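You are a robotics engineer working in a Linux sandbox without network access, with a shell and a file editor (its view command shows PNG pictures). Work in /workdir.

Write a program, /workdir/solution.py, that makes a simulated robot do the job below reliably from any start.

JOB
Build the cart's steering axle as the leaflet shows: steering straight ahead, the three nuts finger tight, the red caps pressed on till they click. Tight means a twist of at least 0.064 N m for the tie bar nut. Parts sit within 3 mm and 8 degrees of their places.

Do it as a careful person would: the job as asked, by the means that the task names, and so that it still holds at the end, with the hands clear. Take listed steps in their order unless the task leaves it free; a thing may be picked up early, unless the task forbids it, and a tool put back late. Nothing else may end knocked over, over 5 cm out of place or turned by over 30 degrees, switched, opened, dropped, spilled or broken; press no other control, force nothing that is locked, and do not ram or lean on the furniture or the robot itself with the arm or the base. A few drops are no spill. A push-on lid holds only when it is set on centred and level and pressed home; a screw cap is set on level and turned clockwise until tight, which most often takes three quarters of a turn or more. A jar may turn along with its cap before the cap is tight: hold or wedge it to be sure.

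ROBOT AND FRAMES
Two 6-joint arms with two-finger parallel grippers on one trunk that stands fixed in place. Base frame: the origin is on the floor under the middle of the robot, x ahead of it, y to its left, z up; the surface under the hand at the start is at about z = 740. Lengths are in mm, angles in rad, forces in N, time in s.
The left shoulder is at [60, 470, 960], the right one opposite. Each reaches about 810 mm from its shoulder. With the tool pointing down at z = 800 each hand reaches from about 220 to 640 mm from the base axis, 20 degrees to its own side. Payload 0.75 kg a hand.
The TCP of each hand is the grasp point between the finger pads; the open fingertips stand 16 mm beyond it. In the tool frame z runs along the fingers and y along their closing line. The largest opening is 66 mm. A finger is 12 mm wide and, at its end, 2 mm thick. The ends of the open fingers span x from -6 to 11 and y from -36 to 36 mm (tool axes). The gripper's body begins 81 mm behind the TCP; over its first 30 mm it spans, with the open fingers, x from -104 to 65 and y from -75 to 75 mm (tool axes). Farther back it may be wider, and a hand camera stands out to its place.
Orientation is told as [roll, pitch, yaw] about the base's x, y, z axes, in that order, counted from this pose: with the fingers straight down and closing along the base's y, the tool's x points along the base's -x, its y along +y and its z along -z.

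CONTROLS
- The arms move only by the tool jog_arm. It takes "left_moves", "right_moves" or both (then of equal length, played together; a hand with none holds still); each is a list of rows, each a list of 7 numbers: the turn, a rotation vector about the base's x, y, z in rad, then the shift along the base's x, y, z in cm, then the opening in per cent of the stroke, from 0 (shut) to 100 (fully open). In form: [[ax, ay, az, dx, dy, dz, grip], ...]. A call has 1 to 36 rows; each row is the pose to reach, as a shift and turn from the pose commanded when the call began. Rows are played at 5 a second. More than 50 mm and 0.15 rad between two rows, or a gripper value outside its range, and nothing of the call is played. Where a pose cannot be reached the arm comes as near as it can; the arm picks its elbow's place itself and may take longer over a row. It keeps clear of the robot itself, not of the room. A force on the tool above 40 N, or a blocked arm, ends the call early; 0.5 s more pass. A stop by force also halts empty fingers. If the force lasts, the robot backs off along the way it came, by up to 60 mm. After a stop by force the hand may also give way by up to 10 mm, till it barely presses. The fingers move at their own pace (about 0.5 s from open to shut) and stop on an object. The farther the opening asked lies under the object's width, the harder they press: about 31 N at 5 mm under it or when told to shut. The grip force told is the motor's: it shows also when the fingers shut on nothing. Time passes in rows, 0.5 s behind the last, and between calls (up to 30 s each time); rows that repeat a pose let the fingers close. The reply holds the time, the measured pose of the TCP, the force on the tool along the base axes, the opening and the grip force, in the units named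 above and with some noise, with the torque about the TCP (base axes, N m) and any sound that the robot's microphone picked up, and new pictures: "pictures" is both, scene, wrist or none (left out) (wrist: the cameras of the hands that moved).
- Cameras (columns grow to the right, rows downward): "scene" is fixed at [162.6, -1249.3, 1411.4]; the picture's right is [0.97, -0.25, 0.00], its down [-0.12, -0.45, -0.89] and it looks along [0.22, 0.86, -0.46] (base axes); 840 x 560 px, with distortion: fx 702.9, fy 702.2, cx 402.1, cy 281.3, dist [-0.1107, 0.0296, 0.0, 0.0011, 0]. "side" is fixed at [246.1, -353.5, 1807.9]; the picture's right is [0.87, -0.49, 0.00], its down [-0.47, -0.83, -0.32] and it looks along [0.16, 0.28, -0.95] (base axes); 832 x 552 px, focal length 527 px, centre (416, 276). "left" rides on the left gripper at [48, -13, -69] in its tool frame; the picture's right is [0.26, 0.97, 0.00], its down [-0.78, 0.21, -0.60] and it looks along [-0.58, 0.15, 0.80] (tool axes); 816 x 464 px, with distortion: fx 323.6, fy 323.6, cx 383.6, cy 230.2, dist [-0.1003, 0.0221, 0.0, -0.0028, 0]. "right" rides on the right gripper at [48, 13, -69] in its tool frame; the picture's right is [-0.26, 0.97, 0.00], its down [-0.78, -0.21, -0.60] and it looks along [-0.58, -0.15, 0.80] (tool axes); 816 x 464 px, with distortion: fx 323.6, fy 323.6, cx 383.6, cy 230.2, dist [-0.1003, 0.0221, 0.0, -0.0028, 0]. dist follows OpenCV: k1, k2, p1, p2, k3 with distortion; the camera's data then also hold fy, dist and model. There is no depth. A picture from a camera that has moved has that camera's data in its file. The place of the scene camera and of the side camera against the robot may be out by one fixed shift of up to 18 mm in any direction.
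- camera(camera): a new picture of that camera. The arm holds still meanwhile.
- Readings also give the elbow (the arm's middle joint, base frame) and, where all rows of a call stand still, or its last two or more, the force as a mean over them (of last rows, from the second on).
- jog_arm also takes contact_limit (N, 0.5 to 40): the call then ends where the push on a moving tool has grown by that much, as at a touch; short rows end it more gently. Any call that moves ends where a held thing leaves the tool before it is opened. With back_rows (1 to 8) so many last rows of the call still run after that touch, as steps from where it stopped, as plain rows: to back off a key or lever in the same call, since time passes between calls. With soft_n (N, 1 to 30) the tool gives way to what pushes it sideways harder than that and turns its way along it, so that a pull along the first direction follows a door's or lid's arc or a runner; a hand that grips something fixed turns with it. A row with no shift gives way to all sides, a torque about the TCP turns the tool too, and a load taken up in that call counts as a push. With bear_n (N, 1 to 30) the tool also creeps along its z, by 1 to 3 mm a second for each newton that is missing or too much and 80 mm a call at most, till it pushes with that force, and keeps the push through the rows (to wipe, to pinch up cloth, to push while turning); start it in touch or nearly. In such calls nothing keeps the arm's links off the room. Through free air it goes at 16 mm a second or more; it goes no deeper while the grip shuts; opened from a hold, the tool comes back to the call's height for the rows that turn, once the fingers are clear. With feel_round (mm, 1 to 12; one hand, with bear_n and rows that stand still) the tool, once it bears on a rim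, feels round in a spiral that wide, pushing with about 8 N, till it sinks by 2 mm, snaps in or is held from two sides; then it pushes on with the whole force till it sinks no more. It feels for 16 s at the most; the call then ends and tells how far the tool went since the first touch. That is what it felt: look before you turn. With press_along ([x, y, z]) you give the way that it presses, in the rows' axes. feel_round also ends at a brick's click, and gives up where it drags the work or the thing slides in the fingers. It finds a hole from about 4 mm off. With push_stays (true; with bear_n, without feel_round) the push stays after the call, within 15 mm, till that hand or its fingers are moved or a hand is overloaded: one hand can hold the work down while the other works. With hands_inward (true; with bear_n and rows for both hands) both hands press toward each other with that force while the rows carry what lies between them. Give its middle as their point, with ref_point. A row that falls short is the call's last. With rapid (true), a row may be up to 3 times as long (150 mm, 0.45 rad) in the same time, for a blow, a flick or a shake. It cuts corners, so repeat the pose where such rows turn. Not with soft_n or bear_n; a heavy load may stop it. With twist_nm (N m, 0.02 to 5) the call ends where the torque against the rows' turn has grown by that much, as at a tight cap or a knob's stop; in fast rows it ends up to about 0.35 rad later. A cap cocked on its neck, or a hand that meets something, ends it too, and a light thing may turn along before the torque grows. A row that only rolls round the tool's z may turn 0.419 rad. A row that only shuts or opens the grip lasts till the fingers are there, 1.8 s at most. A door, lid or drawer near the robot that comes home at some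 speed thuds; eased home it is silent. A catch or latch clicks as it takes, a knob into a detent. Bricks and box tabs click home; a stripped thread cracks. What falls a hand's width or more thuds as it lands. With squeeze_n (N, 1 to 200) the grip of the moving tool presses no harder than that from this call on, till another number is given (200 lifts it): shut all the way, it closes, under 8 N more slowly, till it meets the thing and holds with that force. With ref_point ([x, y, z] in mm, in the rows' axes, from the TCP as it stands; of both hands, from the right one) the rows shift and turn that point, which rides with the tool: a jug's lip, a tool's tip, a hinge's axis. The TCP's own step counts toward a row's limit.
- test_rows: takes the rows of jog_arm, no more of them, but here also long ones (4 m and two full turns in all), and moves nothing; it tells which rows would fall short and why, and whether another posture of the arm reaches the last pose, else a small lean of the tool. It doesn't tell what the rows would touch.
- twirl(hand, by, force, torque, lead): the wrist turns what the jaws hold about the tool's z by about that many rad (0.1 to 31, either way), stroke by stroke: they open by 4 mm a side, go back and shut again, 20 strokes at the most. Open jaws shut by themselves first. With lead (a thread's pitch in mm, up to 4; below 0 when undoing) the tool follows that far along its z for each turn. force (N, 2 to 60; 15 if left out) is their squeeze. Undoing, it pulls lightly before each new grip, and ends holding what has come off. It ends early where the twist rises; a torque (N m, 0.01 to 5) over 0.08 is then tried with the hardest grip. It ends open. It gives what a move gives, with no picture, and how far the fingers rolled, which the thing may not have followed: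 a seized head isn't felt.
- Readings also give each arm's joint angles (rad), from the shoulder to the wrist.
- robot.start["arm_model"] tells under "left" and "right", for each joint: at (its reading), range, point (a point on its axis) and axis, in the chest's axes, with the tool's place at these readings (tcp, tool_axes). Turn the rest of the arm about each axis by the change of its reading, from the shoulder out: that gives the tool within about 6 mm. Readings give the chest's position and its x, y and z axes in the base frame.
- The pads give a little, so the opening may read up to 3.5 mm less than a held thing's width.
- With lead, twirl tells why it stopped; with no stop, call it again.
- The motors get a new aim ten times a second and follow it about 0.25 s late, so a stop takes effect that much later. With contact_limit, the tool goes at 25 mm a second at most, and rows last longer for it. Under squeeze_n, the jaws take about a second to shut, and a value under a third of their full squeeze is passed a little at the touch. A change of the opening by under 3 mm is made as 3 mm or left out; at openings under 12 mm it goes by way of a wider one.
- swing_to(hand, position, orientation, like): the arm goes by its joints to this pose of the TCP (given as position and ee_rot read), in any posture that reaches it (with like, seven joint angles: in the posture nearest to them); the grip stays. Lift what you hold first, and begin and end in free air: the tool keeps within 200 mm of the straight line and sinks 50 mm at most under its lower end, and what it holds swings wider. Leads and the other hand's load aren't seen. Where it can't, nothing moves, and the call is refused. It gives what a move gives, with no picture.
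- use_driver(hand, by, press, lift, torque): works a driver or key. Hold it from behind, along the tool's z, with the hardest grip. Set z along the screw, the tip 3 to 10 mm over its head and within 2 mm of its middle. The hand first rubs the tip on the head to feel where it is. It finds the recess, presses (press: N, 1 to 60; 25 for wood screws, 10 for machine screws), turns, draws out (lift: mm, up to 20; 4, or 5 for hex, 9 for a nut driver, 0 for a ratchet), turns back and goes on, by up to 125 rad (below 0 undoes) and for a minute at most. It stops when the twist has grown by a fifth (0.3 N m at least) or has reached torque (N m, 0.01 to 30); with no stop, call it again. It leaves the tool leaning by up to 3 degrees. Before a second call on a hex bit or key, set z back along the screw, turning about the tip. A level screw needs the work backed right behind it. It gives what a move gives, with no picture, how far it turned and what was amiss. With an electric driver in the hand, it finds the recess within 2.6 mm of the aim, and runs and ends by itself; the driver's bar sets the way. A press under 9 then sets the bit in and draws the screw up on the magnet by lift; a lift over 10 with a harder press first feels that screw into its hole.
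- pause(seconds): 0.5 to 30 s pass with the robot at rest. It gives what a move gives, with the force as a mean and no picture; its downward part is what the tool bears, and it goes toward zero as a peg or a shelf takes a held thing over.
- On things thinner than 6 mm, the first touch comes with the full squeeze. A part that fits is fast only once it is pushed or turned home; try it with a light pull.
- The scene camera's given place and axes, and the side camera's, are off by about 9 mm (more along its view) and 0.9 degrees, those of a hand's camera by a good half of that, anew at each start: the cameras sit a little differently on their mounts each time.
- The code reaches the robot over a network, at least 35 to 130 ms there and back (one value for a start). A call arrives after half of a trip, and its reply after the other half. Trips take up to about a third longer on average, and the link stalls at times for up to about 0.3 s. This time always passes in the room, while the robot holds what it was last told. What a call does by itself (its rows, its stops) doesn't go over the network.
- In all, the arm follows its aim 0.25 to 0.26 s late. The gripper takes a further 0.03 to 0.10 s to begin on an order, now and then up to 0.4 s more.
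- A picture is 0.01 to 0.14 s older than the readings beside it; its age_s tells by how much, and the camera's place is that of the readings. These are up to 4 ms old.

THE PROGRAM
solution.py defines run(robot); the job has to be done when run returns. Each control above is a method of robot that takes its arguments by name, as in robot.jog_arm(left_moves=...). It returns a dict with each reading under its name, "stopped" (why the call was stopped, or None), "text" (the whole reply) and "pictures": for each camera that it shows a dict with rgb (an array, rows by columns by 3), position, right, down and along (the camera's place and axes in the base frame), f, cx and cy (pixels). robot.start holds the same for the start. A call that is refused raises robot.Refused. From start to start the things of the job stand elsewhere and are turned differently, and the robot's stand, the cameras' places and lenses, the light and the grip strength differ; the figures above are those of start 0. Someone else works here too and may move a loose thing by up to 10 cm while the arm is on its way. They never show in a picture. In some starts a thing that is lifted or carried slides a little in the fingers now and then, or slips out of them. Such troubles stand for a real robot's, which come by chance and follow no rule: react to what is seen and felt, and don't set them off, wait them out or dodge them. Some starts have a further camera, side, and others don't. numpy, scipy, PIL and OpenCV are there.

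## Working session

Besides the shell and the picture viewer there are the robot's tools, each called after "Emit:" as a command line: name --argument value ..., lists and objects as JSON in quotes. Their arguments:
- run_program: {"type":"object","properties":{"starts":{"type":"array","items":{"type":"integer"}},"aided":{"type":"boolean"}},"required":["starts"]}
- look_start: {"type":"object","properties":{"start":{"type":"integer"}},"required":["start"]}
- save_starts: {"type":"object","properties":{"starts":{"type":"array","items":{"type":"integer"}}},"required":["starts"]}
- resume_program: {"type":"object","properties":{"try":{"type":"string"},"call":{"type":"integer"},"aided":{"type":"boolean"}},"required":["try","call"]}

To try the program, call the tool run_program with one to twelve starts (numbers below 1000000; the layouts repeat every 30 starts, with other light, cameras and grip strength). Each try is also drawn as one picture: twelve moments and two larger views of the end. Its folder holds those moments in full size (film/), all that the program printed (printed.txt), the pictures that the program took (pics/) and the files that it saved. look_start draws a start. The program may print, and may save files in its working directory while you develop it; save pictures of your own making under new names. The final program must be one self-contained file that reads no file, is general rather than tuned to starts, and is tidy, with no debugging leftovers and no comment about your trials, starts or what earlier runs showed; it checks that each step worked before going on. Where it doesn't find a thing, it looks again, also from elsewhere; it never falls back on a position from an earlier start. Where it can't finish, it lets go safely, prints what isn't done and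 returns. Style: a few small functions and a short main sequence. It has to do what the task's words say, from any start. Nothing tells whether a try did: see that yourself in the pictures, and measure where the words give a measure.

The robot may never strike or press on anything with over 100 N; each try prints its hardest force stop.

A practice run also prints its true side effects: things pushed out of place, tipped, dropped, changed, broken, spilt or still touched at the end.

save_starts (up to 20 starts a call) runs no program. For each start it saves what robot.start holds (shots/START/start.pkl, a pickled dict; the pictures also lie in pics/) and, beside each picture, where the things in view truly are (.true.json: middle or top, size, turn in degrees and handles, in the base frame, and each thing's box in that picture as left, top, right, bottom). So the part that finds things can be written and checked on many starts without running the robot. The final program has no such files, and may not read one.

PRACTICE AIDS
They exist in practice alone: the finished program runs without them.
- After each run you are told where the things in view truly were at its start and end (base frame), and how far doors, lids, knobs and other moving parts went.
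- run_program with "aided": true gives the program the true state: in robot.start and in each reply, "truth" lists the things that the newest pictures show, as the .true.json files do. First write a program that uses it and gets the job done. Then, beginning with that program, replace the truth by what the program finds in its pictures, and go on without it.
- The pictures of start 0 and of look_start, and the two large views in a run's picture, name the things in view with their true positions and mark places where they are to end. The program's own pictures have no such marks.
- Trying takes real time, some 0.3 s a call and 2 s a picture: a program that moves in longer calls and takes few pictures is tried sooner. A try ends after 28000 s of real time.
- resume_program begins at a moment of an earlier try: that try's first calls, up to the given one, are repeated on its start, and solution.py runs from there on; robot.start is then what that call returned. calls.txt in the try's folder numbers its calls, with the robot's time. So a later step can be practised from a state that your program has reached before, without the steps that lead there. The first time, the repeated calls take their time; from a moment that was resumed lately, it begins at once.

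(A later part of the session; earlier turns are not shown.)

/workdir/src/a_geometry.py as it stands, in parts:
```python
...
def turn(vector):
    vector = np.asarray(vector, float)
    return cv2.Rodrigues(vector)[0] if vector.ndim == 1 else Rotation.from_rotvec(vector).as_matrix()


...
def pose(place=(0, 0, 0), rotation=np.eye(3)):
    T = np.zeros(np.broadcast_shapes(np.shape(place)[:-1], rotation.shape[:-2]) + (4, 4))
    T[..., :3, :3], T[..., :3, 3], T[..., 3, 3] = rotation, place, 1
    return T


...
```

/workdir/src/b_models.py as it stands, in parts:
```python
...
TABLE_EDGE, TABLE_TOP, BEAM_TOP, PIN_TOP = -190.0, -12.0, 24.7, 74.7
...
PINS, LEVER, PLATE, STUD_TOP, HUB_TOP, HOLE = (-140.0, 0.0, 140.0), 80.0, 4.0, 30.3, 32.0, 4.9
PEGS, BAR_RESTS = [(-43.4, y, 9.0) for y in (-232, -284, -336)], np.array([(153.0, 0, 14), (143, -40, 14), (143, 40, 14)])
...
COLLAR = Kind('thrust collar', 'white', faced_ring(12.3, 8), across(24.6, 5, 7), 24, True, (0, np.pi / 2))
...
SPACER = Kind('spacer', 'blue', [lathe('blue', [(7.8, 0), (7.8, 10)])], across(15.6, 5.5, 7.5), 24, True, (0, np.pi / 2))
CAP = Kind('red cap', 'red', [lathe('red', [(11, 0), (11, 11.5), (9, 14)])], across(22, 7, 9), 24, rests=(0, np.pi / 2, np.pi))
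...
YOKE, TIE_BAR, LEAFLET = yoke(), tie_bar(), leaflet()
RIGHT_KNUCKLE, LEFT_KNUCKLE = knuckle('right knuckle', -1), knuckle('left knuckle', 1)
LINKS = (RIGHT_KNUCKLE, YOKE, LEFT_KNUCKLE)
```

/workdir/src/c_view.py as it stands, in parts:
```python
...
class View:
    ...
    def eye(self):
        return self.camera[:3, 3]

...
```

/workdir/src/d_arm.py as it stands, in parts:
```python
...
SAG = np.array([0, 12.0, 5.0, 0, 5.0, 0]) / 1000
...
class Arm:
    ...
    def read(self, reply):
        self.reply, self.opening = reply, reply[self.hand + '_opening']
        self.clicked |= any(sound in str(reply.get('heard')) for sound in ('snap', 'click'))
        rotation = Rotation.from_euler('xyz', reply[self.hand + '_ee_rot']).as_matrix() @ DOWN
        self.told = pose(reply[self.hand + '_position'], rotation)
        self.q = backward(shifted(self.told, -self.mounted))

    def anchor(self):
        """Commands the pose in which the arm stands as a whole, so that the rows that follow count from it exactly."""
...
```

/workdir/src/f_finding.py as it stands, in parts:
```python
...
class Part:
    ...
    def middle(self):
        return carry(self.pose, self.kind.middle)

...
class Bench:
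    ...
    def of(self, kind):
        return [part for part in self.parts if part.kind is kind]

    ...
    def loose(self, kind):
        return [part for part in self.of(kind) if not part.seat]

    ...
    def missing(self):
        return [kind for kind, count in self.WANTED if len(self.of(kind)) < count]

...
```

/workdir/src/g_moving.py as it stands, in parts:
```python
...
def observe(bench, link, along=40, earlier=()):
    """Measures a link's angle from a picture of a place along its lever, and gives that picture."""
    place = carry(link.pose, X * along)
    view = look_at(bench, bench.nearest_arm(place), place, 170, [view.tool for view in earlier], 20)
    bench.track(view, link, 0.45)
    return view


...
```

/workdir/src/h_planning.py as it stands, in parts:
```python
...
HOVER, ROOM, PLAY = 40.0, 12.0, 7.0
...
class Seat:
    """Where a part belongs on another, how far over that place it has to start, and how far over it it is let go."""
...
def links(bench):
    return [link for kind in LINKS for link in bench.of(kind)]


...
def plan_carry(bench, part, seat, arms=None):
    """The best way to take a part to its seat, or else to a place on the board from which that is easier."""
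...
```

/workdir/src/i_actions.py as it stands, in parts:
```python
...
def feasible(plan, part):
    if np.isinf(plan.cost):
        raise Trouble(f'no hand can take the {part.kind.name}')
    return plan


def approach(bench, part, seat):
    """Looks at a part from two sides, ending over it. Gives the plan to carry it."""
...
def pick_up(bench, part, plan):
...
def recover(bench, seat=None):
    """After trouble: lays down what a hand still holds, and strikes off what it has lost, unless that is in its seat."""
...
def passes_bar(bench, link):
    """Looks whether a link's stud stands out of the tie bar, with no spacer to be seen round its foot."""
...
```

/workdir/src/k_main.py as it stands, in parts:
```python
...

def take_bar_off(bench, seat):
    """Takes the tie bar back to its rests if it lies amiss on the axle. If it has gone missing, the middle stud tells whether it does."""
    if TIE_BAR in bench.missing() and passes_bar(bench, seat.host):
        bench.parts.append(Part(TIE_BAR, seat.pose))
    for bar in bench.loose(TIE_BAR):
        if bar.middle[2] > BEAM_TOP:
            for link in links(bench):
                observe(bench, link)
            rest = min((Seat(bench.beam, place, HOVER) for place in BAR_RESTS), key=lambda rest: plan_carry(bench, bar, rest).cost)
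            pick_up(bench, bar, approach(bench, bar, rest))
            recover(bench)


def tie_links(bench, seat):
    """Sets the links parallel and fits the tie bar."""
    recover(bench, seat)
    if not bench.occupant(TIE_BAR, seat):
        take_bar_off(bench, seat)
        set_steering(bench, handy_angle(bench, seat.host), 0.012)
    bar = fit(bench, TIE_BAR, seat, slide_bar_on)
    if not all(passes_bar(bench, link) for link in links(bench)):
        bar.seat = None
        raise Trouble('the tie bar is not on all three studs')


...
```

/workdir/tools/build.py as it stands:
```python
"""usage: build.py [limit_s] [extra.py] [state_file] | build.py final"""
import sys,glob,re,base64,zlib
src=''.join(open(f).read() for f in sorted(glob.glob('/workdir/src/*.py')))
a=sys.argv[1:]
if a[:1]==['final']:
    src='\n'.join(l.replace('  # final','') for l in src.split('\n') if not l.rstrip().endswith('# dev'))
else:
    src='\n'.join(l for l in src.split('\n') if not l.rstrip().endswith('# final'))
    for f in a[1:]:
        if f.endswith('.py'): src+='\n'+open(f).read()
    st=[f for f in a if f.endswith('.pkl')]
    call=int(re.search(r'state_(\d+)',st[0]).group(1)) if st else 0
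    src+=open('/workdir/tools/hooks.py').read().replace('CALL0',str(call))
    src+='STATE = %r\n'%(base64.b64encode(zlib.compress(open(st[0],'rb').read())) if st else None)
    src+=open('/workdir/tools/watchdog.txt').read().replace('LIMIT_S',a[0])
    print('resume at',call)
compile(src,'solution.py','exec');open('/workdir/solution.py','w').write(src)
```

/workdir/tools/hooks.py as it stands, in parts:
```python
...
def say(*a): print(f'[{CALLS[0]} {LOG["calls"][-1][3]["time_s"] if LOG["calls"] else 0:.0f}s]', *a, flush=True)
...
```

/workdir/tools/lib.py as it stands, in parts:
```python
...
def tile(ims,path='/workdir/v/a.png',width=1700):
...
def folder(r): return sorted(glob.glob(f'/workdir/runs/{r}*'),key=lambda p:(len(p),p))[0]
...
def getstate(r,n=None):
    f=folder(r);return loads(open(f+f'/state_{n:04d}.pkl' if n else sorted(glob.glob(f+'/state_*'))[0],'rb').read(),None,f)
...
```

```bash
cd /workdir && ls runs | tail -20; ls runs/032_start162 | head; sed -n 480,530p runs/032_start162/calls.txt | cut -c1-200; cat runs/032_start162/printed.txt; ls runs/034_start162; cat tools/lib.py | head -80
```

```text
031_start134
031_start140
031_start141
031_start143
031_start146
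031_start149
032_start162
032_start167
032_start169
032_start175
032_start177
032_start178
032_start4203
032_start5004
032_start60020
032_start7215
032_start81010
032_start9001
033_start162
034_start162
calls.txt
film
film.png
pics
printed.txt
solution.py
480 949.6 s jog_arm
481 950.6 s jog_arm
482 951.6 s jog_arm
483 952.8 s jog_arm
484 953.8 s jog_arm
485 954.8 s jog_arm
486 955.7 s jog_arm
487 957.3 s jog_arm
488 959.1 s jog_arm
489 963.1 s jog_arm
490 966.3 s jog_arm
491 970.4 s jog_arm
492 976.0 s jog_arm
493 977.1 s jog_arm
494 979.6 s jog_arm
495 983.5 s jog_arm
496 986.9 s jog_arm
497 989.0 s jog_arm
498 992.3 s jog_arm
499 996.1 s jog_arm
500 1000.5 s jog_arm
501 1003.0 s jog_arm
502 1004.2 s jog_arm
503 1005.1 s jog_arm
504 1006.1 s jog_arm
505 1007.1 s jog_arm
506 1008.7 s jog_arm
507 1009.5 s swing_to
508 1010.5 s jog_arm
509 1012.1 s jog_arm
510 1013.9 s jog_arm
511 1017.7 s jog_arm
512 1022.3 s jog_arm
513 1027.2 s jog_arm
514 1030.6 s jog_arm
515 1031.8 s jog_arm
516 1032.9 s jog_arm
517 1033.9 s jog_arm
518 1034.9 s jog_arm
519 1035.9 s jog_arm
520 1037.5 s jog_arm
521 1038.5 s jog_arm
522 1039.7 s jog_arm
523 1040.9 s jog_arm
524 1042.1 s jog_arm
525 1043.7 s jog_arm
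526 1045.3 s jog_arm
527 1047.9 s jog_arm
528 1050.2 s jog_arm
529 1051.5 s jog_arm
530 1052.7 s jog_arm
Trying again, as the yoke sticks on its pin.
Trying again, as the left arm was stopped on its way.
Trying again, as the left knuckle is not in its seat.
Trying again, as the tie bar is not on all three studs.
Trying again, as the fingers have missed the tie bar.
Trying again, as a finger is held up over the left knuckle.
Trying again, as a finger is held up over the right knuckle.
Stopped, as the steering does not stay where it is set. Not done: the tie bar, the washers, the nuts, the drawbar pin, steering straight ahead.
calls.txt
film
film.png
log.pkl
pics
printed.txt
solution.py
state_0036.pkl
state_0038.pkl
import glob,pickle,sys,time,os
for _f in sorted(glob.glob('/workdir/src/*.py')): exec(compile(open(_f).read(),_f,'exec'))
np.set_printoptions(precision=2,suppress=True,linewidth=200)
def draw(v,Es,s=1,gamma=.6):
    im=cv2.resize((255*(v.rgb[...,::-1]/255.)**gamma).astype('uint8'),None,fx=s,fy=s,interpolation=cv2.INTER_CUBIC)
    for (own,n,pl,f),T in Es:
      for a,b,k in zip(v.pixels(carry(T,own)),v.distort(pl),f):
        a=tuple(((a+.5)*s-.5).round().astype(int))
        if k: cv2.line(im,a,tuple(((b+.5)*s-.5).round().astype(int)),(0,0,255))
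        cv2.circle(im,a,0 if s<3 else 1,(0,255,0) if k else (255,0,255),-1)
    return im[::-1,::-1].copy()
def tile(ims,path='/workdir/v/a.png',width=1700):
    rows=[[]]
    for i in ims:
        if rows[-1] and sum(a.shape[1] for a in rows[-1])+i.shape[1]>width: rows.append([])
        rows[-1].append(i)
    W=max(sum(i.shape[1] for i in r) for r in rows);out=[]
    for r in rows:
        H=max(i.shape[0] for i in r);a=np.hstack([np.pad(i,((0,H-len(i)),(0,0),(0,0))) for i in r]);out.append(np.pad(a,((0,2),(0,W-a.shape[1]),(0,0))))
    cv2.imwrite(path,np.vstack(out))
def dataset(run,hand,tags=('view',)):
    d=pickle.load(open(f'/workdir/runs/{run}/log.pkl','rb'))
    class R: start={**d['log'][0],'arm_model':d['model']}
    arm=Arm(R,hand);V=[]
    for e in d['log']:
        if e['hand']==hand and e['tag'] in tags and 'img' in e:
            arm.read({**e,'pictures':{hand:{**e['cam'],'rgb':cv2.imread(f'/workdir/runs/{run}/'+e['img'])[...,::-1]}}});V.append(arm.look())
    return arm,V
RUNS=['006_start0','007_start13','007_start22','007_start34','007_start47']
import json
def truth(n):
    th={}
    for f in sorted(glob.glob(f'/workdir/shots/{n%30}/pics/*.true.json')):
        for t in json.load(open(f))['things']: th[t['name'],tuple(t['centre'])]=t
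    o=np.array([t['centre'] for t in th.values() if t['name']=='steering tie bar'][0])-[151,0,16]
    return [{**t,'p':np.array(t['centre'])-o} for t in th.values()]
def calibrated(run):
    E=pickle.load(open('/workdir/v/errs.pkl','rb'));out=[]
    for hand in('left','right'):
        arm,V=dataset(run,hand);arm.errors=E[run,hand]
        for v in V: arm.place_view(v)
        out+=V
    return out
def sees(v,p,m=15): return bool(v.inside(v.pixels(p),m)) and np.isinf(cast(v.eye,unit(p+np.array([[0,0,0],[12,0,0],[-12,0,0],[0,12,0],[0,-12,0]])-v.eye),v.fingers)[0]).all()
def crop(v,p,r=20,n=120):
    u=v.pixels(p);k=r*323/carry(inverse(v.camera),p)[2]/n*2
    M=np.array([[-k,0,u[0]+k*n/2],[0,-k,u[1]+k*n/2]])
    return cv2.warpAffine((v.rgb*v.balance()).clip(0,255).astype('uint8')[...,::-1],M,(n,n),flags=cv2.INTER_CUBIC|cv2.WARP_INVERSE_MAP)
def sweep(V,P,n=12,q=50):
    mid=P.reshape(-1,3).mean(0);st=[]
    for v in sorted(V,key=lambda v:norm(v.eye-mid)):
        u=v.pixels(P);ok=v.inside(u)&(norm(v.flat(P),axis=-1)<1.8)
        if ok.mean()<.15: continue
        s=P[::4,::4];free=np.isinf(cast(v.eye,unit(s.reshape(-1,3)-v.eye),v.fingers)[0]).reshape(s.shape[:2])
        ok&=cv2.resize(cv2.erode(free.astype('uint8'),np.ones((3,3))),P.shape[1::-1],interpolation=0)>0
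        if ok.mean()<.15: continue
        st.append(np.where(ok[...,None],v.sample(v.rgb,u)*v.balance(),np.nan).astype('f4'))
        if len(st)>=n: break
    st=np.sort(np.array(st),0);k=(np.isfinite(st).sum(0,keepdims=True)-1).clip(0)*q//100
    return np.nan_to_num(np.take_along_axis(st,k,0)[0]).clip(0,255).astype('uint8')[...,::-1].copy()
def top(V,x0,x1,y0,y1,z,s,T=np.eye(4),tick=20,gamma=1,**k):
    A,B=np.meshgrid(np.arange(x1,x0,-1/s),np.arange(y1,y0,-1/s),indexing='ij')
    im=(255*(sweep(V,carry(T,np.stack([A,B,0*A+z],-1)),**k)/255.)**gamma).astype('uint8')
    for x in range(-(-x0//tick)*tick,x1,tick): cv2.line(im,(0,int((x1-x)*s)),(8,int((x1-x)*s)),(0,255,0));cv2.putText(im,str(x),(9,int((x1-x)*s)+4),0,.35,(255,0,0))
    for y in range(-(-y0//tick)*tick,y1,tick): cv2.line(im,(int((y1-y)*s),0),(int((y1-y)*s),8),(0,255,0));cv2.putText(im,str(y),(int((y1-y)*s)-10,18),0,.35,(255,0,0))
    return im
def overlay(v,kind,T,scene,r=None,n=240,reach=2.5):
    p=carry(T,kind.middle);u=v.pixels(p);k=(r or kind.radius*1.4)*323/carry(inverse(v.camera),p)[2]/n*2
    M=np.array([[-k,0,u[0]+k*n/2],[0,-k,u[1]+k*n/2]])
    im=cv2.warpAffine((255*((v.rgb*v.balance()).clip(0,255)/255)**.7).astype('uint8')[...,::-1],M,(n,n),flags=cv2.INTER_CUBIC|cv2.WARP_INVERSE_MAP)
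    own,nn,pl,f=v.edges(kind.solids,T,scene+[(kind.solids,T)],reach);to=lambda a:tuple(((M[:,2]-a)/k).round().astype(int))
    for a,b,g in zip(v.pixels(carry(T,own)),v.distort(pl),f):
        if g: cv2.line(im,to(a),to(b),(0,0,255))
        cv2.circle(im,to(a),1,(0,255,0) if g else (255,0,255),-1)
    return im
exec(open('/workdir/tools/hooks.py').read().replace('CALL0','0'))
def folder(r): return sorted(glob.glob(f'/workdir/runs/{r}*'),key=lambda p:(len(p),p))[0]
def getlog(r):
    f=folder(r);L=loads(open(f+'/log.pkl','rb').read(),None,f);L['events']=[loads(e,None,f) for e in L['events']];return L
def getstate(r,n=None):
```

```bash
cd /workdir && sed -n 80,140p tools/lib.py; ls runs/032_start162/pics | sed -n '/^04[5-9]\|^05[0-3]/p' | tr '\n' ' '; ls runs/032_start162/pics | head -3; ls runs/032_start162/pics | wc -l; cat tools/pics.py; cat tools/r1.py
```

```text
def getstate(r,n=None):
    f=folder(r);return loads(open(f+f'/state_{n:04d}.pkl' if n else sorted(glob.glob(f+'/state_*'))[0],'rb').read(),None,f)
def surveyed(r): return [e[2] for e in getlog(r)['events'] if e[1]=='survey'][0]
_PF={}
def picfile(f,call,hand):
    if f not in _PF:
        L=loads(open(f+'/log.pkl','rb').read(),None,f);cs=[c[0] for c in L['calls'] if c[1]=='camera' or 'pictures' in c[2]]
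        fs=[p for p in sorted(glob.glob(f+'/pics/*.png'),key=lambda p:int(os.path.basename(p).split('_')[0])) if 'left' in p or 'right' in p]
        _PF[f]=dict(zip(cs[::-1],fs[::-1]))
    return _PF[f].get(call,f+f'/pics/000_{hand}.png')
def joints_log(r,hand,a,b):
    L=getlog(r);arm=[x for x in getstate(r).arms if x.hand==hand][0];out=[]
    for n,name,k,o in L['calls']:
        arm.read(o);out.append((n,k,arm.q.copy(),arm.tool(),o))
    return arm,[x for x in out if a<=x[0]<=b]
def commands_log(r,hand):
    arm,J=joints_log(r,hand,0,1e9);cmd=forward([a for a in getstate(r).arms if a.hand==hand][0].command);out=[]
    for n,k,q,T,o in J:
        if hand+'_moves' in k:
            C=backward(np.array([pose(cmd[:3,3]+np.array(r[3:6])*10,turn(r[:3])@cmd[:3,:3]) for r in k[hand+'_moves']]));cmd=forward(C[-1])
            if o['stopped']: cmd=forward(q)
            out.append((n,C,q,T,o))
    return arm,out
wrap=lambda a:(a+np.pi)%(2*np.pi)-np.pi
045_left.json 045_left.png 047_left.json 047_left.png 048_left.json 048_left.png 050_left.json 050_left.png 053_left.json 053_left.png 000_left.json
000_left.png
000_right.json
616
"""pics.py RUN call... : the program's pictures at these calls (upright), tiled"""
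exec(open('/workdir/tools/lib.py').read())
f=folder(sys.argv[1]);picfile(f,0,'left');a=[x for x in sys.argv[2:]]
calls=[]
for x in a:
    if '-' in x: lo,hi=map(int,x.split('-'));calls+=[c for c in sorted(_PF[f]) if lo<=c<=hi]
    else: calls.append(int(x))
ims=[]
for c in calls:
    im=cv2.imread(_PF[f][c])[::-1,::-1].copy();im=(255*(im/255.)**.75).astype('u1')
    if len(calls)>6: im=cv2.resize(im,None,fx=.68,fy=.68,interpolation=cv2.INTER_AREA)
    cv2.putText(im,str(c),(4,16),0,.6,(0,0,255),2);ims.append(im)
tile(ims)
def fixup(b):
    b.rank = 7
    for a in b.arms:
        a.lead = -SAG; a.anchor()
    a = b.arms[1]; T = forward(a.command)
    for v in ([0.09,0,0],[0.12,0,0],[0.15,0,0],[0.19,0,0],[0,0,0.15],[0,0,0.19]):
        try:
            a.robot.jog_arm(left_moves=[[*(T[:3,2]*0.4), *v, 50],[0,0,0,0,0,0,50]]); say('roll ok', v)
        except a.robot.Refused as e: say('refused', v, e)
```

```bash
cd /workdir && ls runs/032_start162/pics/*.png | xargs -n1 basename | sort -n | tr '\n' ' ' | fold -w 220 | tail -16; wc -l runs/032_start162/calls.txt
```

```text
t.png 215_left.png 217_right.png 219_right.png 225_right.png 227_right.png 236_right.png 239_left.png 240_left.png 245_left.png 249_left.png 250_left.png 253_left.png 254_left.png 255_left.png 256_left.png 262_left.png 2
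64_left.png 269_left.png 280_left.png 283_right.png 285_right.png 290_right.png 292_right.png 301_right.png 302_right.png 309_left.png 310_left.png 316_left.png 318_left.png 327_left.png 328_left.png 334_left.png 336_lef
t.png 341_left.png 343_left.png 351_left.png 352_left.png 361_right.png 368_right.png 369_right.png 372_right.png 374_left.png 376_left.png 381_left.png 387_left.png 389_right.png 390_right.png 398_right.png 400_right.pn
g 407_right.png 408_right.png 414_right.png 415_right.png 416_right.png 418_right.png 421_right.png 423_left.png 424_left.png 429_left.png 431_left.png 439_left.png 440_left.png 443_left.png 444_left.png 445_left.png 450
_left.png 452_left.png 460_left.png 461_left.png 464_right.png 470_right.png 471_right.png 472_right.png 473_right.png 474_right.png 475_right.png 476_right.png 479_right.png 481_left.png 487_left.png 488_left.png 489_le
ft.png 490_left.png 492_left.png 495_left.png 496_left.png 498_right.png 500_left.png 501_left.png 510_left.png 511_left.png 512_left.png 518_left.png 520_left.png 539_left.png 541_right.png 542_right.png 544_right.png 5
46_right.png 548_left.png 549_left.png 551_right.png 552_right.png 562_right.png 564_left.png 574_right.png 575_right.png 576_right.png 579_right.png 580_right.png 587_right.png 588_right.png 589_right.png 590_right.png 
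591_right.png 592_right.png 593_right.png 594_right.png 595_right.png 596_right.png 597_right.png 598_right.png 599_right.png 600_right.png 601_right.png 604_right.png 606_left.png 612_left.png 621_right.png 622_right.pn
g 629_left.png 637_right.png 638_right.png 641_right.png 642_right.png 650_right.png 651_right.png 652_right.png 653_right.png 654_right.png 655_right.png 656_right.png 657_right.png 660_right.png 662_left.png 670_left.p
ng 671_left.png 681_right.png 682_right.png 689_right.png 690_right.png 691_right.png 692_right.png 693_right.png 694_right.png 695_right.png 696_right.png 697_right.png 698_right.png 699_right.png 700_right.png 701_righ
t.png 702_right.png 703_right.png 704_right.png 705_right.png 708_right.png 710_left.png 721_left.png 722_left.png 724_right.png 730_right.png 731_right.png 732_right.png 733_right.png 734_right.png 735_right.png 736_rig
ht.png 737_right.png 738_right.png 739_right.png 740_right.png 741_right.png 742_right.png 743_right.png 744_right.png 745_right.png 746_right.png 747_right.png 748_right.png 749_right.png 750_right.png 751_right.png 752
_right.png 753_right.png 754_right.png 755_right.png 756_right.png 757_right.png 758_right.png 759_right.png 762_right.png 765_left.png 773_left.png 774_left.png 781_right.png 782_right.png 783_right.png 784_right.png 78
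5_right.png 786_right.png 787_right.png 790_right.png 791_right.png 797_right.png 798_right.png 799_right.png 802_right.png 804_left.png 813_left.png 814_left.png 821_right.png 822_right.png 823_right.png 824_right.png 8
25_right.png 826_right.png 827_right.png 828_right.png 831_right.png 832_right.png 839_right.png 840_right.png 841_right.png 842_right.png 845_right.png 847_left.png 856_left.png 857_left.png 859_right.png 861_left.png 8
69_left.png 811 runs/032_start162/calls.txt
```

```bash
cd /workdir && cat > /tmp/vp.py <<'E'
import sys,glob,cv2,numpy as np
exec(open('/workdir/tools/lib.py').read())
f=folder(sys.argv[1]);ims=[]
for n in sys.argv[2:]:
    p=glob.glob(f+f'/pics/{int(n):03d}_*t.png')[0]
    im=cv2.imread(p)[::-1,::-1].copy();im=(255*(im/255.)**.75).astype('u1')
    im=cv2.resize(im,None,fx=.68,fy=.68,interpolation=cv2.INTER_AREA)
    cv2.putText(im,p.split('/')[-1],(4,16),0,.6,(0,0,255),2);ims.append(im)
tile(ims)
E
python3 /tmp/vp.py 032_start162 518 520 539 541 542 544 546 548 549 551 552 562 564 574 575; awk '{print $3}' runs/032_start162/calls.txt | sort | uniq -c; grep -n swing_to runs/032_start162/calls.txt; head -3 runs/032_start162/calls.txt
```

```text
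    811 s
1:1 0.8 s swing_to
2:2 1.6 s swing_to
210:210 454.7 s swing_to
266:266 560.9 s swing_to
291:291 602.9 s swing_to
315:315 644.3 s swing_to
507:507 1009.5 s swing_to
1 0.8 s swing_to
2 1.6 s swing_to
3 4.2 s jog_arm
```

View /workdir/v/a.png

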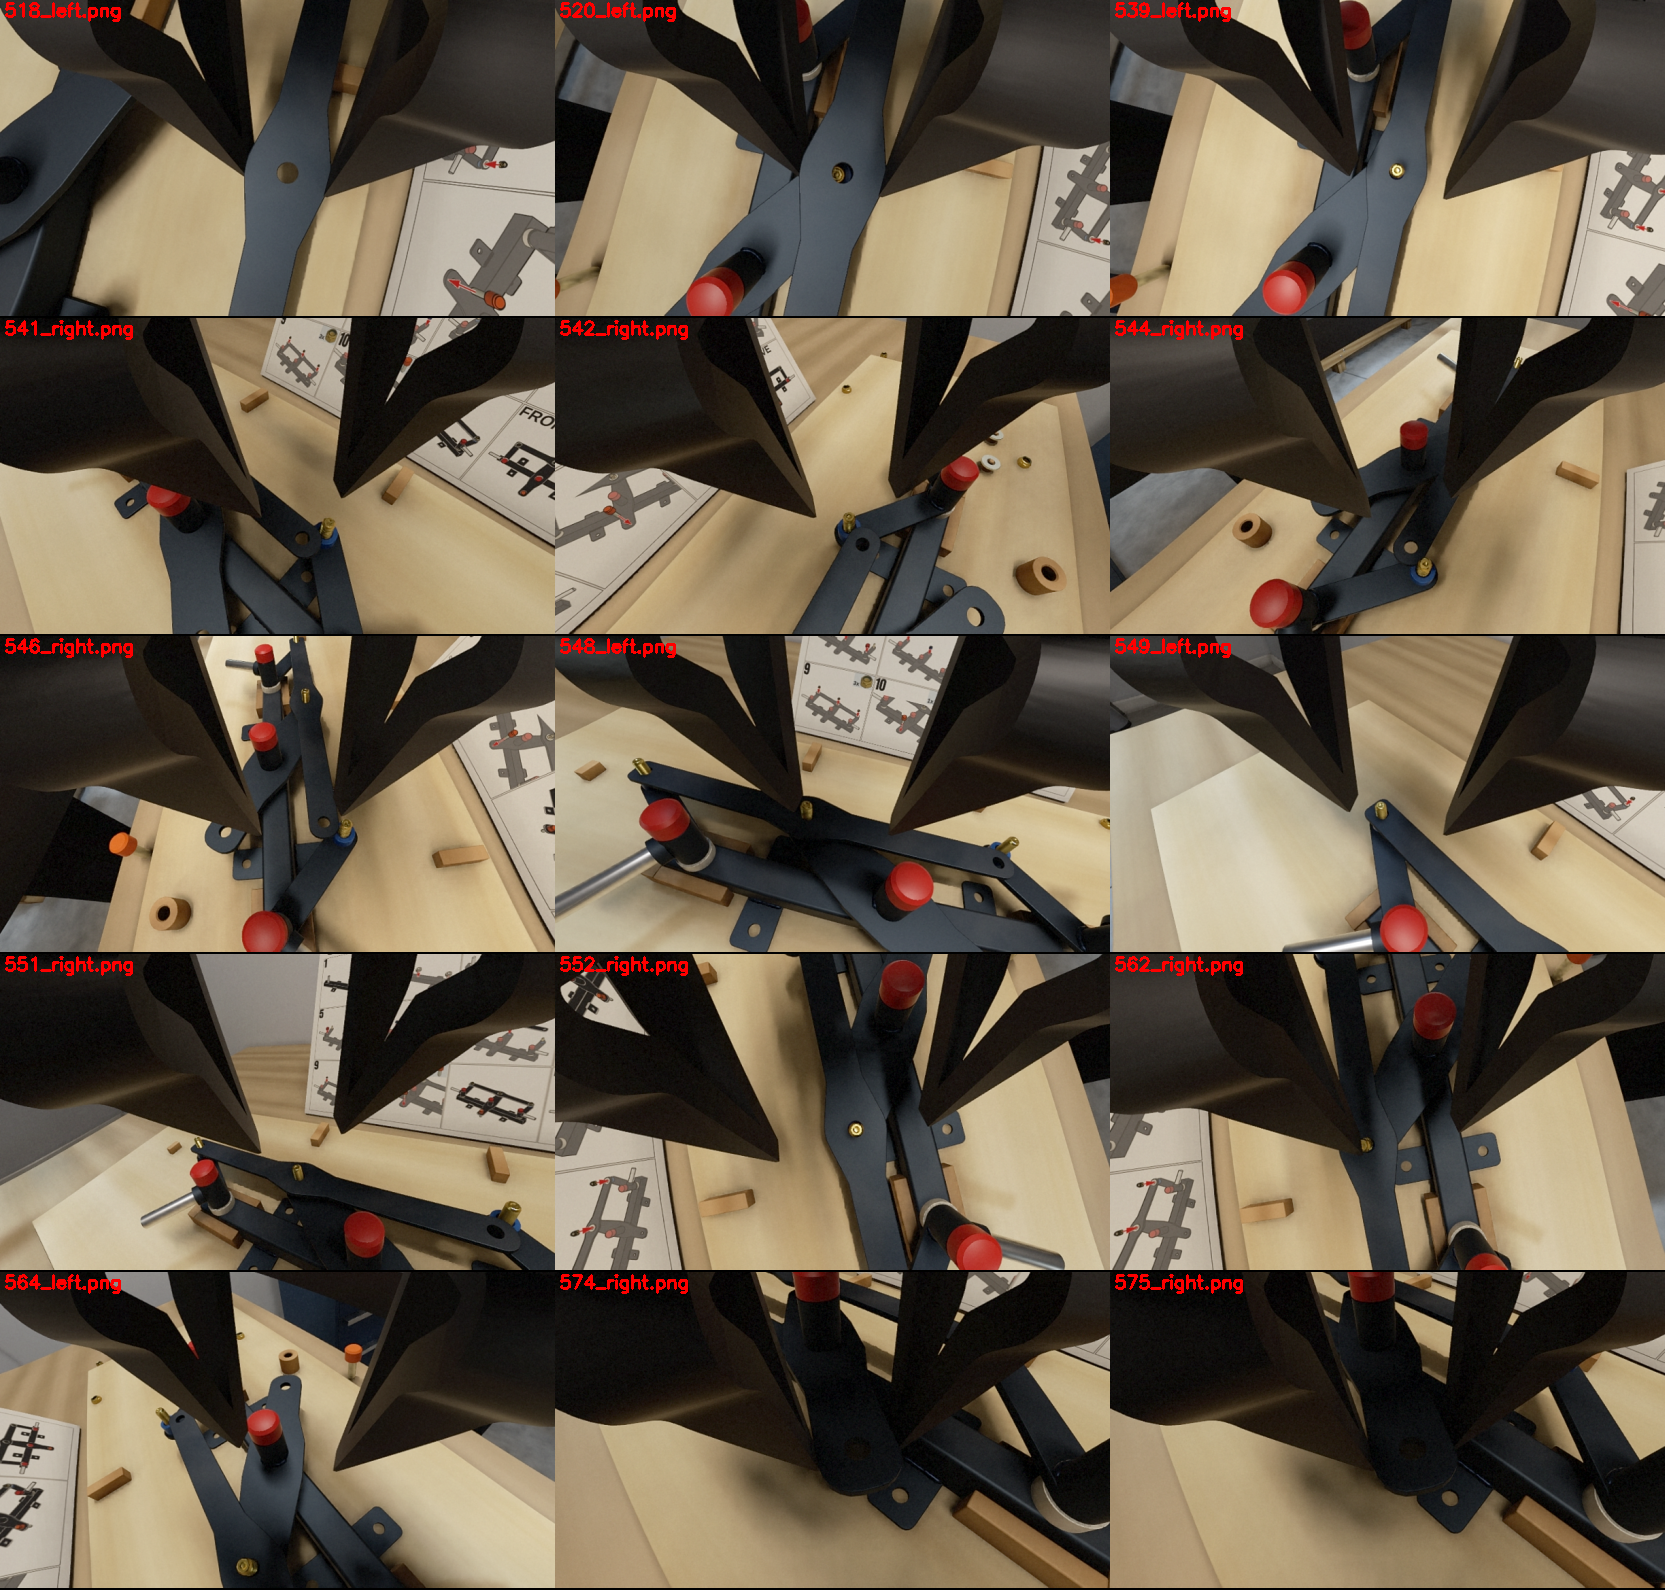

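```bash
cd /workdir && cat > tools/r162.py <<'E'
def fixup(b):
    b.rank = 5
    def put(part, seat, yaw=0.0):
        part.pose, part.seat = pose(seat.pose[:3, 3], turn(Z * yaw)), seat
    b.parts = [p for p in b.parts if p.kind not in (COLLAR, CAP, SPACER, TIE_BAR, *LINKS)]
    def new(kind):
        b.parts.append(Part(kind, np.eye(4))); return b.parts[-1]
    for y in PINS: put(new(COLLAR), Seat(b.beam, (0, y, BEAM_TOP), 50))
    for kind, y in ((YOKE, PINS[1]), (RIGHT_KNUCKLE, PINS[0]), (LEFT_KNUCKLE, PINS[2])):
        put(new(kind), Seat(b.beam, (0, y, BEAM_TOP + 8), 42), np.radians(53 if kind is RIGHT_KNUCKLE else 62))
    for y in PINS:
        c = new(CAP); put(c, Seat(b.beam, (0, y, BEAM_TOP + 40), 10)); c.fast = True
    for link in links(b): put(new(SPACER), Seat(link, (LEVER, 0, PLATE), STUD_TOP - PLATE))
    b.lost = np.array([40., 70, 0])
    for a in b.arms:
        a.lead = -SAG; a.slack = np.zeros(6); a.width = 41.5 if a.hand == 'right' else 41.5
        a.parked = a.hand == 'left'; a.anchor(); a.parked = a.hand == 'left'
    say([(p.kind.name, p.middle.round()) for p in b.parts])
E
python3 - <<'E'
exec(open('/workdir/tools/lib.py').read())
b=getstate('034_start162',36)
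print([(p.kind.name,p.middle.round(),round(np.degrees(p.tilt))) for p in b.parts]); print(b.rank, b.arms[0].__dict__.keys())
b=getstate('034_start162',38)
print(b.rank)
E
python3 tools/build.py 5000 tools/r162.py runs/034_start162/state_0036.pkl; tail -5 runs/034_start162/printed.txt
```

```text
[('leaflet', array([303., -54., 123.]), 0), ('tie bar', array([153.,   0.,  16.]), 0), ('left knuckle', array([109., 284.,  16.]), 0), ('right knuckle', array([  65., -270.,   16.]), 0), ('yoke', array([   7., -453.,   11.]), 9), ('drawbar pin', array([-149.,  -64.,   10.]), 0), ('red cap', array([102., -37.,   7.]), 0), ('red cap', array([77., 81.,  6.]), 0), ('red cap', array([-130.,  233.,    7.]), 0), ('spacer', array([119., 110.,   5.]), 0), ('spacer', array([ 24., 418.,   5.]), 0), ('spacer', array([-97., 298.,   5.]), 0), ('washer', array([ -43., -232.,   10.]), 0), ('washer', array([ -43., -284.,   10.]), 0), ('washer', array([ -43., -336.,   10.]), 0), ('thrust collar', array([77., 37.,  4.]), 0), ('thrust collar', array([ 22., 372.,   4.]), 0), ('thrust collar', array([102., 189.,   4.]), 0), ('nut', array([ 165., -288.,    4.]), 180), ('nut', array([ -83., -260.,    4.]), 0), ('nut', array([ 168., -445.,   -8.]), 0)]
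1 dict_keys(['hand', 'side', 'mounted', 'errors', 'nominal', 'width', 'slack', 'lead', 'parked', 'load', 'held', 'clicked', 'aims', 'shunned', 'centres', 'opening', 'told', 'q', 'mount', 'command', 'robot'])
1
resume at 36
[36 125s] identify nut [ 168. -446.] [ 168. -445.   -8.] 0.72 0
[36 125s] MARK surveyed
The steering axle is built.
[38 137s] MARK end
real s 122 cpu s 38
```

Emit:
resume_program --try "032_start162" --call 509

```text
start 162: the program ran to its end; ended at 1526 s after 174 calls; force stops 0; side effects: none; picture: runs/035_start162/film.png
truly, at the start (base frame, mm): left steering knuckle middle [536.0, 283.0, 768.0], turned -31.0 degrees; right steering knuckle middle [493.0, -272.0, 768.0], turned -23.0 degrees; steering yoke middle [436.0, -454.0, 762.0], turned 71.0 degrees; steering tie bar middle [581.0, 0.0, 768.0], turned -90.0 degrees; thrust collar middle [530.0, 189.0, 756.0], turned 30.0 degrees; link spacer middle [331.0, 298.0, 757.0], turned 12.0 degrees; tie bar washer middle [385.0, -232.0, 762.0], turned -90.0 degrees; thrust collar middle [505.0, 37.0, 756.0], turned 157.0 degrees; link spacer middle [547.0, 110.0, 757.0], turned 65.0 degrees; tie bar washer middle [385.0, -284.0, 762.0], turned -90.0 degrees; thrust collar middle [450.0, 372.0, 756.0], turned -20.0 degrees; link spacer middle [452.0, 418.0, 757.0], turned -74.0 degrees; tie bar washer middle [385.0, -336.0, 762.0], turned -90.0 degrees; drawbar pin middle [279.0, -64.0, 762.0], turned 131.0 degrees; tie bar nut middle [596.0, -445.0, 744.0], turned 102.0 degrees; kingpin cap middle [298.0, 233.0, 759.0], turned -137.0 degrees
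truly, at the end (base frame, mm): left steering knuckle middle [417.0, 187.0, 800.0], turned -19.0 degrees; right steering knuckle middle [472.0, -118.0, 800.0], turned -29.0 degrees; steering yoke middle [429.0, 0.0, 801.0], turned -18.0 degrees; steering tie bar middle [453.0, 78.0, 801.0], turned -91.0 degrees; thrust collar middle [430.0, 2.0, 781.0], turned 46.0 degrees; link spacer middle [454.0, 78.0, 794.0], turned 18.0 degrees; tie bar washer middle [386.0, -230.0, 762.0], turned -90.0 degrees; thrust collar middle [430.0, 142.0, 781.0], turned -23.0 degrees; link spacer middle [456.0, 217.0, 794.0], turned 125.0 degrees; tie bar washer middle [386.0, -283.0, 762.0], turned -90.0 degrees; thrust collar middle [429.0, -138.0, 781.0], turned -74.0 degrees; link spacer middle [469.0, -69.0, 794.0], turned -109.0 degrees; tie bar washer middle [386.0, -334.0, 762.0], turned -90.0 degrees; drawbar pin middle [279.0, -64.0, 762.0], turned 131.0 degrees; tie bar nut middle [596.0, -445.0, 744.0], turned 102.0 degrees; kingpin cap middle [430.0, 2.0, 825.0], turned -129.0 degrees
 yoke 0.56 [1.34 1.76 0.07] 72.0
[176 1399s] track yoke 0.56 [1.34 1.76 0.07] 72.0
[176 1399s] passes yoke 0.1875 0.0
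[178 1406s] track yoke 0.41 [ 1.53  1.86 -0.12] 68.7
[178 1406s] track yoke 0.41 [ 1.53  1.86 -0.12] 68.7
[178 1406s] passes yoke 0.5 0.0
[180 1414s] track right knuckle 0.43 [1.14 1.68 0.22] 60.9
[182 1422s] track yoke 0.57 [ 1.37  1.29 -0.08] 71.9
[183 1425s] track left knuckle 0.58 [1.39 1.41 0.19] 70.1
[186 1437s] examine tie bar 0.2 [25.11 78.23 48.29] moved [-3.97  3.9  -0.41] tilt 0
Trying again, as the tie bar is not where it was seen.
[187 1442s] track yoke 0.33 [ 1.92  1.69 -0.29] 62.1
[187 1442s] track yoke 0.33 [ 1.92  1.69 -0.29] 62.1
[187 1442s] passes yoke 0.0 0.0
[188 1446s] track yoke 0.53 [1.33 1.91 0.19] 68.3
[188 1446s] track yoke 0.53 [1.33 1.9  0.18] 68.3
[188 1446s] passes yoke 0.375 0.0
[189 1448s] track yoke 0.53 [ 1.52  1.33 -0.04] 72.0
[189 1448s] track yoke 0.53 [ 1.51  1.33 -0.04] 72.0
[189 1448s] passes yoke 1.0 0.0
[191 1456s] track right knuckle 0.52 [ 1.67  2.41 -0.4 ] 61.1
[193 1462s] track yoke 0.45 [1.19 1.62 0.03] 71.6
[194 1465s] track left knuckle 0.65 [1.68 1.69 0.26] 70.1
[197 1478s] examine tie bar 0.26 [25.07 61.1  48.61] moved [  0.38 -14.8   -0.09] tilt 0
Trying again, as the tie bar is not where it was seen.
[199 1486s] track yoke 0.39 [ 1.32  1.05 -0.02] 65.7
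[199 1486s] track yoke 0.39 [ 1.32  1.03 -0.01] 65.7
[199 1486s] passes yoke 0.0 0.0
[200 1491s] track yoke 0.55 [1.26 1.51 0.27] 72.2
[200 1491s] track yoke 0.54 [1.26 1.51 0.27] 72.2
[200 1491s] passes yoke 1.0 0.0
[202 1499s] track right knuckle 0.58 [0.91 1.7  0.39] 61.4
[204 1506s] track yoke 0.73 [1.29 1.16 0.21] 72.1
[205 1508s] track left knuckle 0.67 [ 1.21  1.56 -0.05] 70.4
[208 1520s] examine tie bar 0.29 [24.78 59.83 48.74] moved [  0.27 -16.12   0.04] tilt 0
Trying again, as the tie bar is not where it was seen.
Traceback (most recent call last):
  File "solution.py", line 2276, in run
    step(bench)
    ~~~~^^^^^^^
  File "solution.py", line 2234, in fit_tie_bar
    insist(bench, tie_links, Seat(bench.of(YOKE)[0], (LEVER, 0, 14), STUD_TOP - 14))
    ~~~~~~^^^^^^^^^^^^^^^^^^^^^^^^^^^^^^^^^^^^^^^^^^^^^^^^^^^^^^^^^^^^^^^^^^^^^^^^^^
  File "solution.py", line 2162, in insist
    raise Stuck(reason)
<run_path>.Stuck: the tie bar is not where it was seen
Stopped, as the tie bar is not where it was seen. Not done: the tie bar, the washers, the nuts, the drawbar pin, steering straight ahead.
[210 1526s] MARK end
real s 517 cpu s 52
```

```bash
cd /workdir && cat tools/sub.py; python3 - <<'E'
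p='src/k_main.py';s=open(p).read()
a=s.index('def take_bar_off');b=s.index('def tie_links')
s=s[:a]+'''def take_bar_off(bench, seat):
    """Takes the tie bar back to its rests if it lies amiss on the axle. If it is on the middle stud, that tells its place."""
    if any(bar.middle[2] < BEAM_TOP for bar in bench.of(TIE_BAR)):
        return
    on_stud = passes_bar(bench, seat.host)
    if on_stud and TIE_BAR in bench.missing():
        bench.parts.append(Part(TIE_BAR, seat.pose))
    for bar in bench.loose(TIE_BAR):
        for link in links(bench):
            observe(bench, link)
            bar.pose = seat.pose if on_stud else bar.pose
        rest = min((Seat(bench.beam, place, HOVER) for place in BAR_RESTS), key=lambda rest: plan_carry(bench, bar, rest).cost)
        pick_up(bench, bar, feasible(plan_carry(bench, bar, rest), bar) if on_stud else approach(bench, bar, rest))
        recover(bench)


'''+s[b:]
open(p,'w').write(s)
E
python3 tools/build.py 5000 tools/r162.py runs/034_start162/state_0036.pkl
```

```text
def sub(f,a,b):
    f='/workdir/src/'+[x for x in __import__('os').listdir('/workdir/src') if x.startswith(f)][0] if len(f)==1 else f
    s=open(f).read();assert s.count(a)==1,(f,s.count(a),a);open(f,'w').write(s.replace(a,b))
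def cut(f,a,b,new):
    f='/workdir/src/'+[x for x in __import__('os').listdir('/workdir/src') if x.startswith(f)][0] if len(f)==1 else f
    s=open(f).read();assert s.count(a)==1,(f,s.count(a),a);i=s.index(a);j=s.index(b,i+1) if b else len(s);open(f,'w').write(s[:i]+new+s[j:])
resume at 36
```

Emit:
resume_program --try "032_start162" --call 509

```text
start 162: the program ran to its end; ended at 1569 s after 306 calls; force stops 0; side effects: none; picture: runs/036_start162/film.png
truly, at the start (base frame, mm): left steering knuckle middle [536.0, 283.0, 768.0], turned -31.0 degrees; right steering knuckle middle [493.0, -272.0, 768.0], turned -23.0 degrees; steering yoke middle [436.0, -454.0, 762.0], turned 71.0 degrees; steering tie bar middle [581.0, 0.0, 768.0], turned -90.0 degrees; thrust collar middle [530.0, 189.0, 756.0], turned 30.0 degrees; link spacer middle [331.0, 298.0, 757.0], turned 12.0 degrees; tie bar washer middle [385.0, -232.0, 762.0], turned -90.0 degrees; thrust collar middle [505.0, 37.0, 756.0], turned 157.0 degrees; link spacer middle [547.0, 110.0, 757.0], turned 65.0 degrees; tie bar washer middle [385.0, -284.0, 762.0], turned -90.0 degrees; thrust collar middle [450.0, 372.0, 756.0], turned -20.0 degrees; link spacer middle [452.0, 418.0, 757.0], turned -74.0 degrees; tie bar washer middle [385.0, -336.0, 762.0], turned -90.0 degrees; drawbar pin middle [279.0, -64.0, 762.0], turned 131.0 degrees; tie bar nut middle [596.0, -445.0, 744.0], turned 102.0 degrees; kingpin cap middle [298.0, 233.0, 759.0], turned -137.0 degrees
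truly, at the end (base frame, mm): left steering knuckle middle [423.0, 189.0, 800.0], turned -27.0 degrees; right steering knuckle middle [472.0, -116.0, 800.0], turned -27.0 degrees; steering yoke middle [429.0, 1.0, 801.0], turned -32.0 degrees; steering tie bar middle [574.0, 39.0, 768.0], turned -90.0 degrees; link spacer middle [472.0, 70.0, 795.0], turned 11.0 degrees; tie bar washer middle [387.0, -230.0, 762.0], turned -90.0 degrees; thrust collar middle [431.0, 142.0, 781.0], turned -26.0 degrees; link spacer middle [467.0, 214.0, 794.0], turned 120.0 degrees; tie bar washer middle [386.0, -282.0, 762.0], turned -90.0 degrees; thrust collar middle [430.0, -137.0, 781.0], turned -75.0 degrees; link spacer middle [466.0, -67.0, 794.0], turned -91.0 degrees; tie bar washer middle [386.0, -334.0, 762.0], turned -90.0 degrees; drawbar pin middle [279.0, -64.0, 762.0], turned 131.0 degrees; tie bar nut middle [596.0, -445.0, 744.0], turned 102.0 degrees; kingpin cap middle [430.0, 2.0, 825.0], turned -129.0 degrees; tie bar nut middle [596.0, -286.0, 756.0], turned 144.0 degrees
1.51  0.71 -0.  ] 63.0
[272 1422s] steer 64.0 [6.3, -2.9, 0.7] 21.6
[276 1429s] track yoke 0.55 [1.76 1.7  0.11] 58.3
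[281 1439s] at grasp [-0.19 -0.29 -1.06 -0.23 -0.01  0.07]
[282 1441s] gripped [-0.19 -0.2  -1.26 -0.12  0.05 -0.04] 36.2 of 32.0
[286 1448s] track right knuckle 0.59 [1.03 2.14 0.58] 63.2
[288 1454s] track left knuckle 0.6 [1.82 1.75 0.1 ] 62.8
[289 1456s] track yoke 0.56 [ 1.78  1.75 -0.07] 58.1
[294 1466s] at grasp [-0.3   0.05 -0.86 -0.07  0.02 -0.1 ]
[295 1468s] gripped [-0.1  -0.14 -1.06 -0.18 -0.04 -0.04] 36.2 of 32.0
[299 1475s] track right knuckle 0.58 [1.07 2.33 0.62] 63.3
[301 1482s] track left knuckle 0.58 [ 1.68  1.94 -0.07] 62.6
[302 1484s] track yoke 0.56 [1.74 1.59 0.1 ] 58.0
[307 1494s] at grasp [-0.01 -1.   -0.87 -0.32  0.05 -0.09]
[308 1496s] gripped [ 0.08 -1.   -0.97 -0.26  0.15  0.02] 36.0 of 32.0
[312 1502s] track right knuckle 0.54 [0.97 2.21 0.69] 63.1
[314 1509s] track left knuckle 0.58 [ 1.86  1.99 -0.1 ] 62.6
[315 1511s] track yoke 0.55 [ 1.97  1.62 -0.19] 58.5
[320 1521s] at grasp [ 0.18 -0.22 -0.36 -0.06  0.15 -0.12]
[321 1523s] gripped [ 0.08 -0.31 -0.75 -0.19 -0.17  0.06] 36.2 of 32.0
[325 1530s] track right knuckle 0.58 [1.06 2.26 0.64] 63.3
[327 1536s] track left knuckle 0.57 [1.82 1.84 0.1 ] 62.6
[328 1538s] track yoke 0.56 [ 1.75  1.73 -0.17] 58.6
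[333 1548s] at grasp [-0.75  0.06 -0.97 -0.05  0.28 -0.3 ]
[334 1550s] gripped [-0.75 -0.24 -1.27 -0.15  0.34 -0.3 ] 36.2 of 32.0
[338 1557s] track right knuckle 0.48 [0.82 2.09 0.4 ] 63.2
[340 1564s] track left knuckle 0.56 [ 1.86  1.74 -0.  ] 62.7
Traceback (most recent call last):
  File "solution.py", line 2279, in run
    step(bench)
    ~~~~^^^^^^^
  File "solution.py", line 2237, in fit_tie_bar
    insist(bench, tie_links, Seat(bench.of(YOKE)[0], (LEVER, 0, 14), STUD_TOP - 14))
    ~~~~~~^^^^^^^^^^^^^^^^^^^^^^^^^^^^^^^^^^^^^^^^^^^^^^^^^^^^^^^^^^^^^^^^^^^^^^^^^^
  File "solution.py", line 2158, in insist
    return step(bench, *arguments)
  File "solution.py", line 2229, in tie_links
    set_steering(bench, handy_angle(bench, seat.host), 0.012)
    ~~~~~~~~~~~~^^^^^^^^^^^^^^^^^^^^^^^^^^^^^^^^^^^^^^^^^^^^^
  File "solution.py", line 2147, in set_steering
    raise Stuck('the steering does not stay where it is set')
<run_path>.Stuck: the steering does not stay where it is set
Stopped, as the steering does not stay where it is set. Not done: the tie bar, the washers, the nuts, the drawbar pin, steering straight ahead.
[342 1569s] MARK end
real s 905 cpu s 33
```

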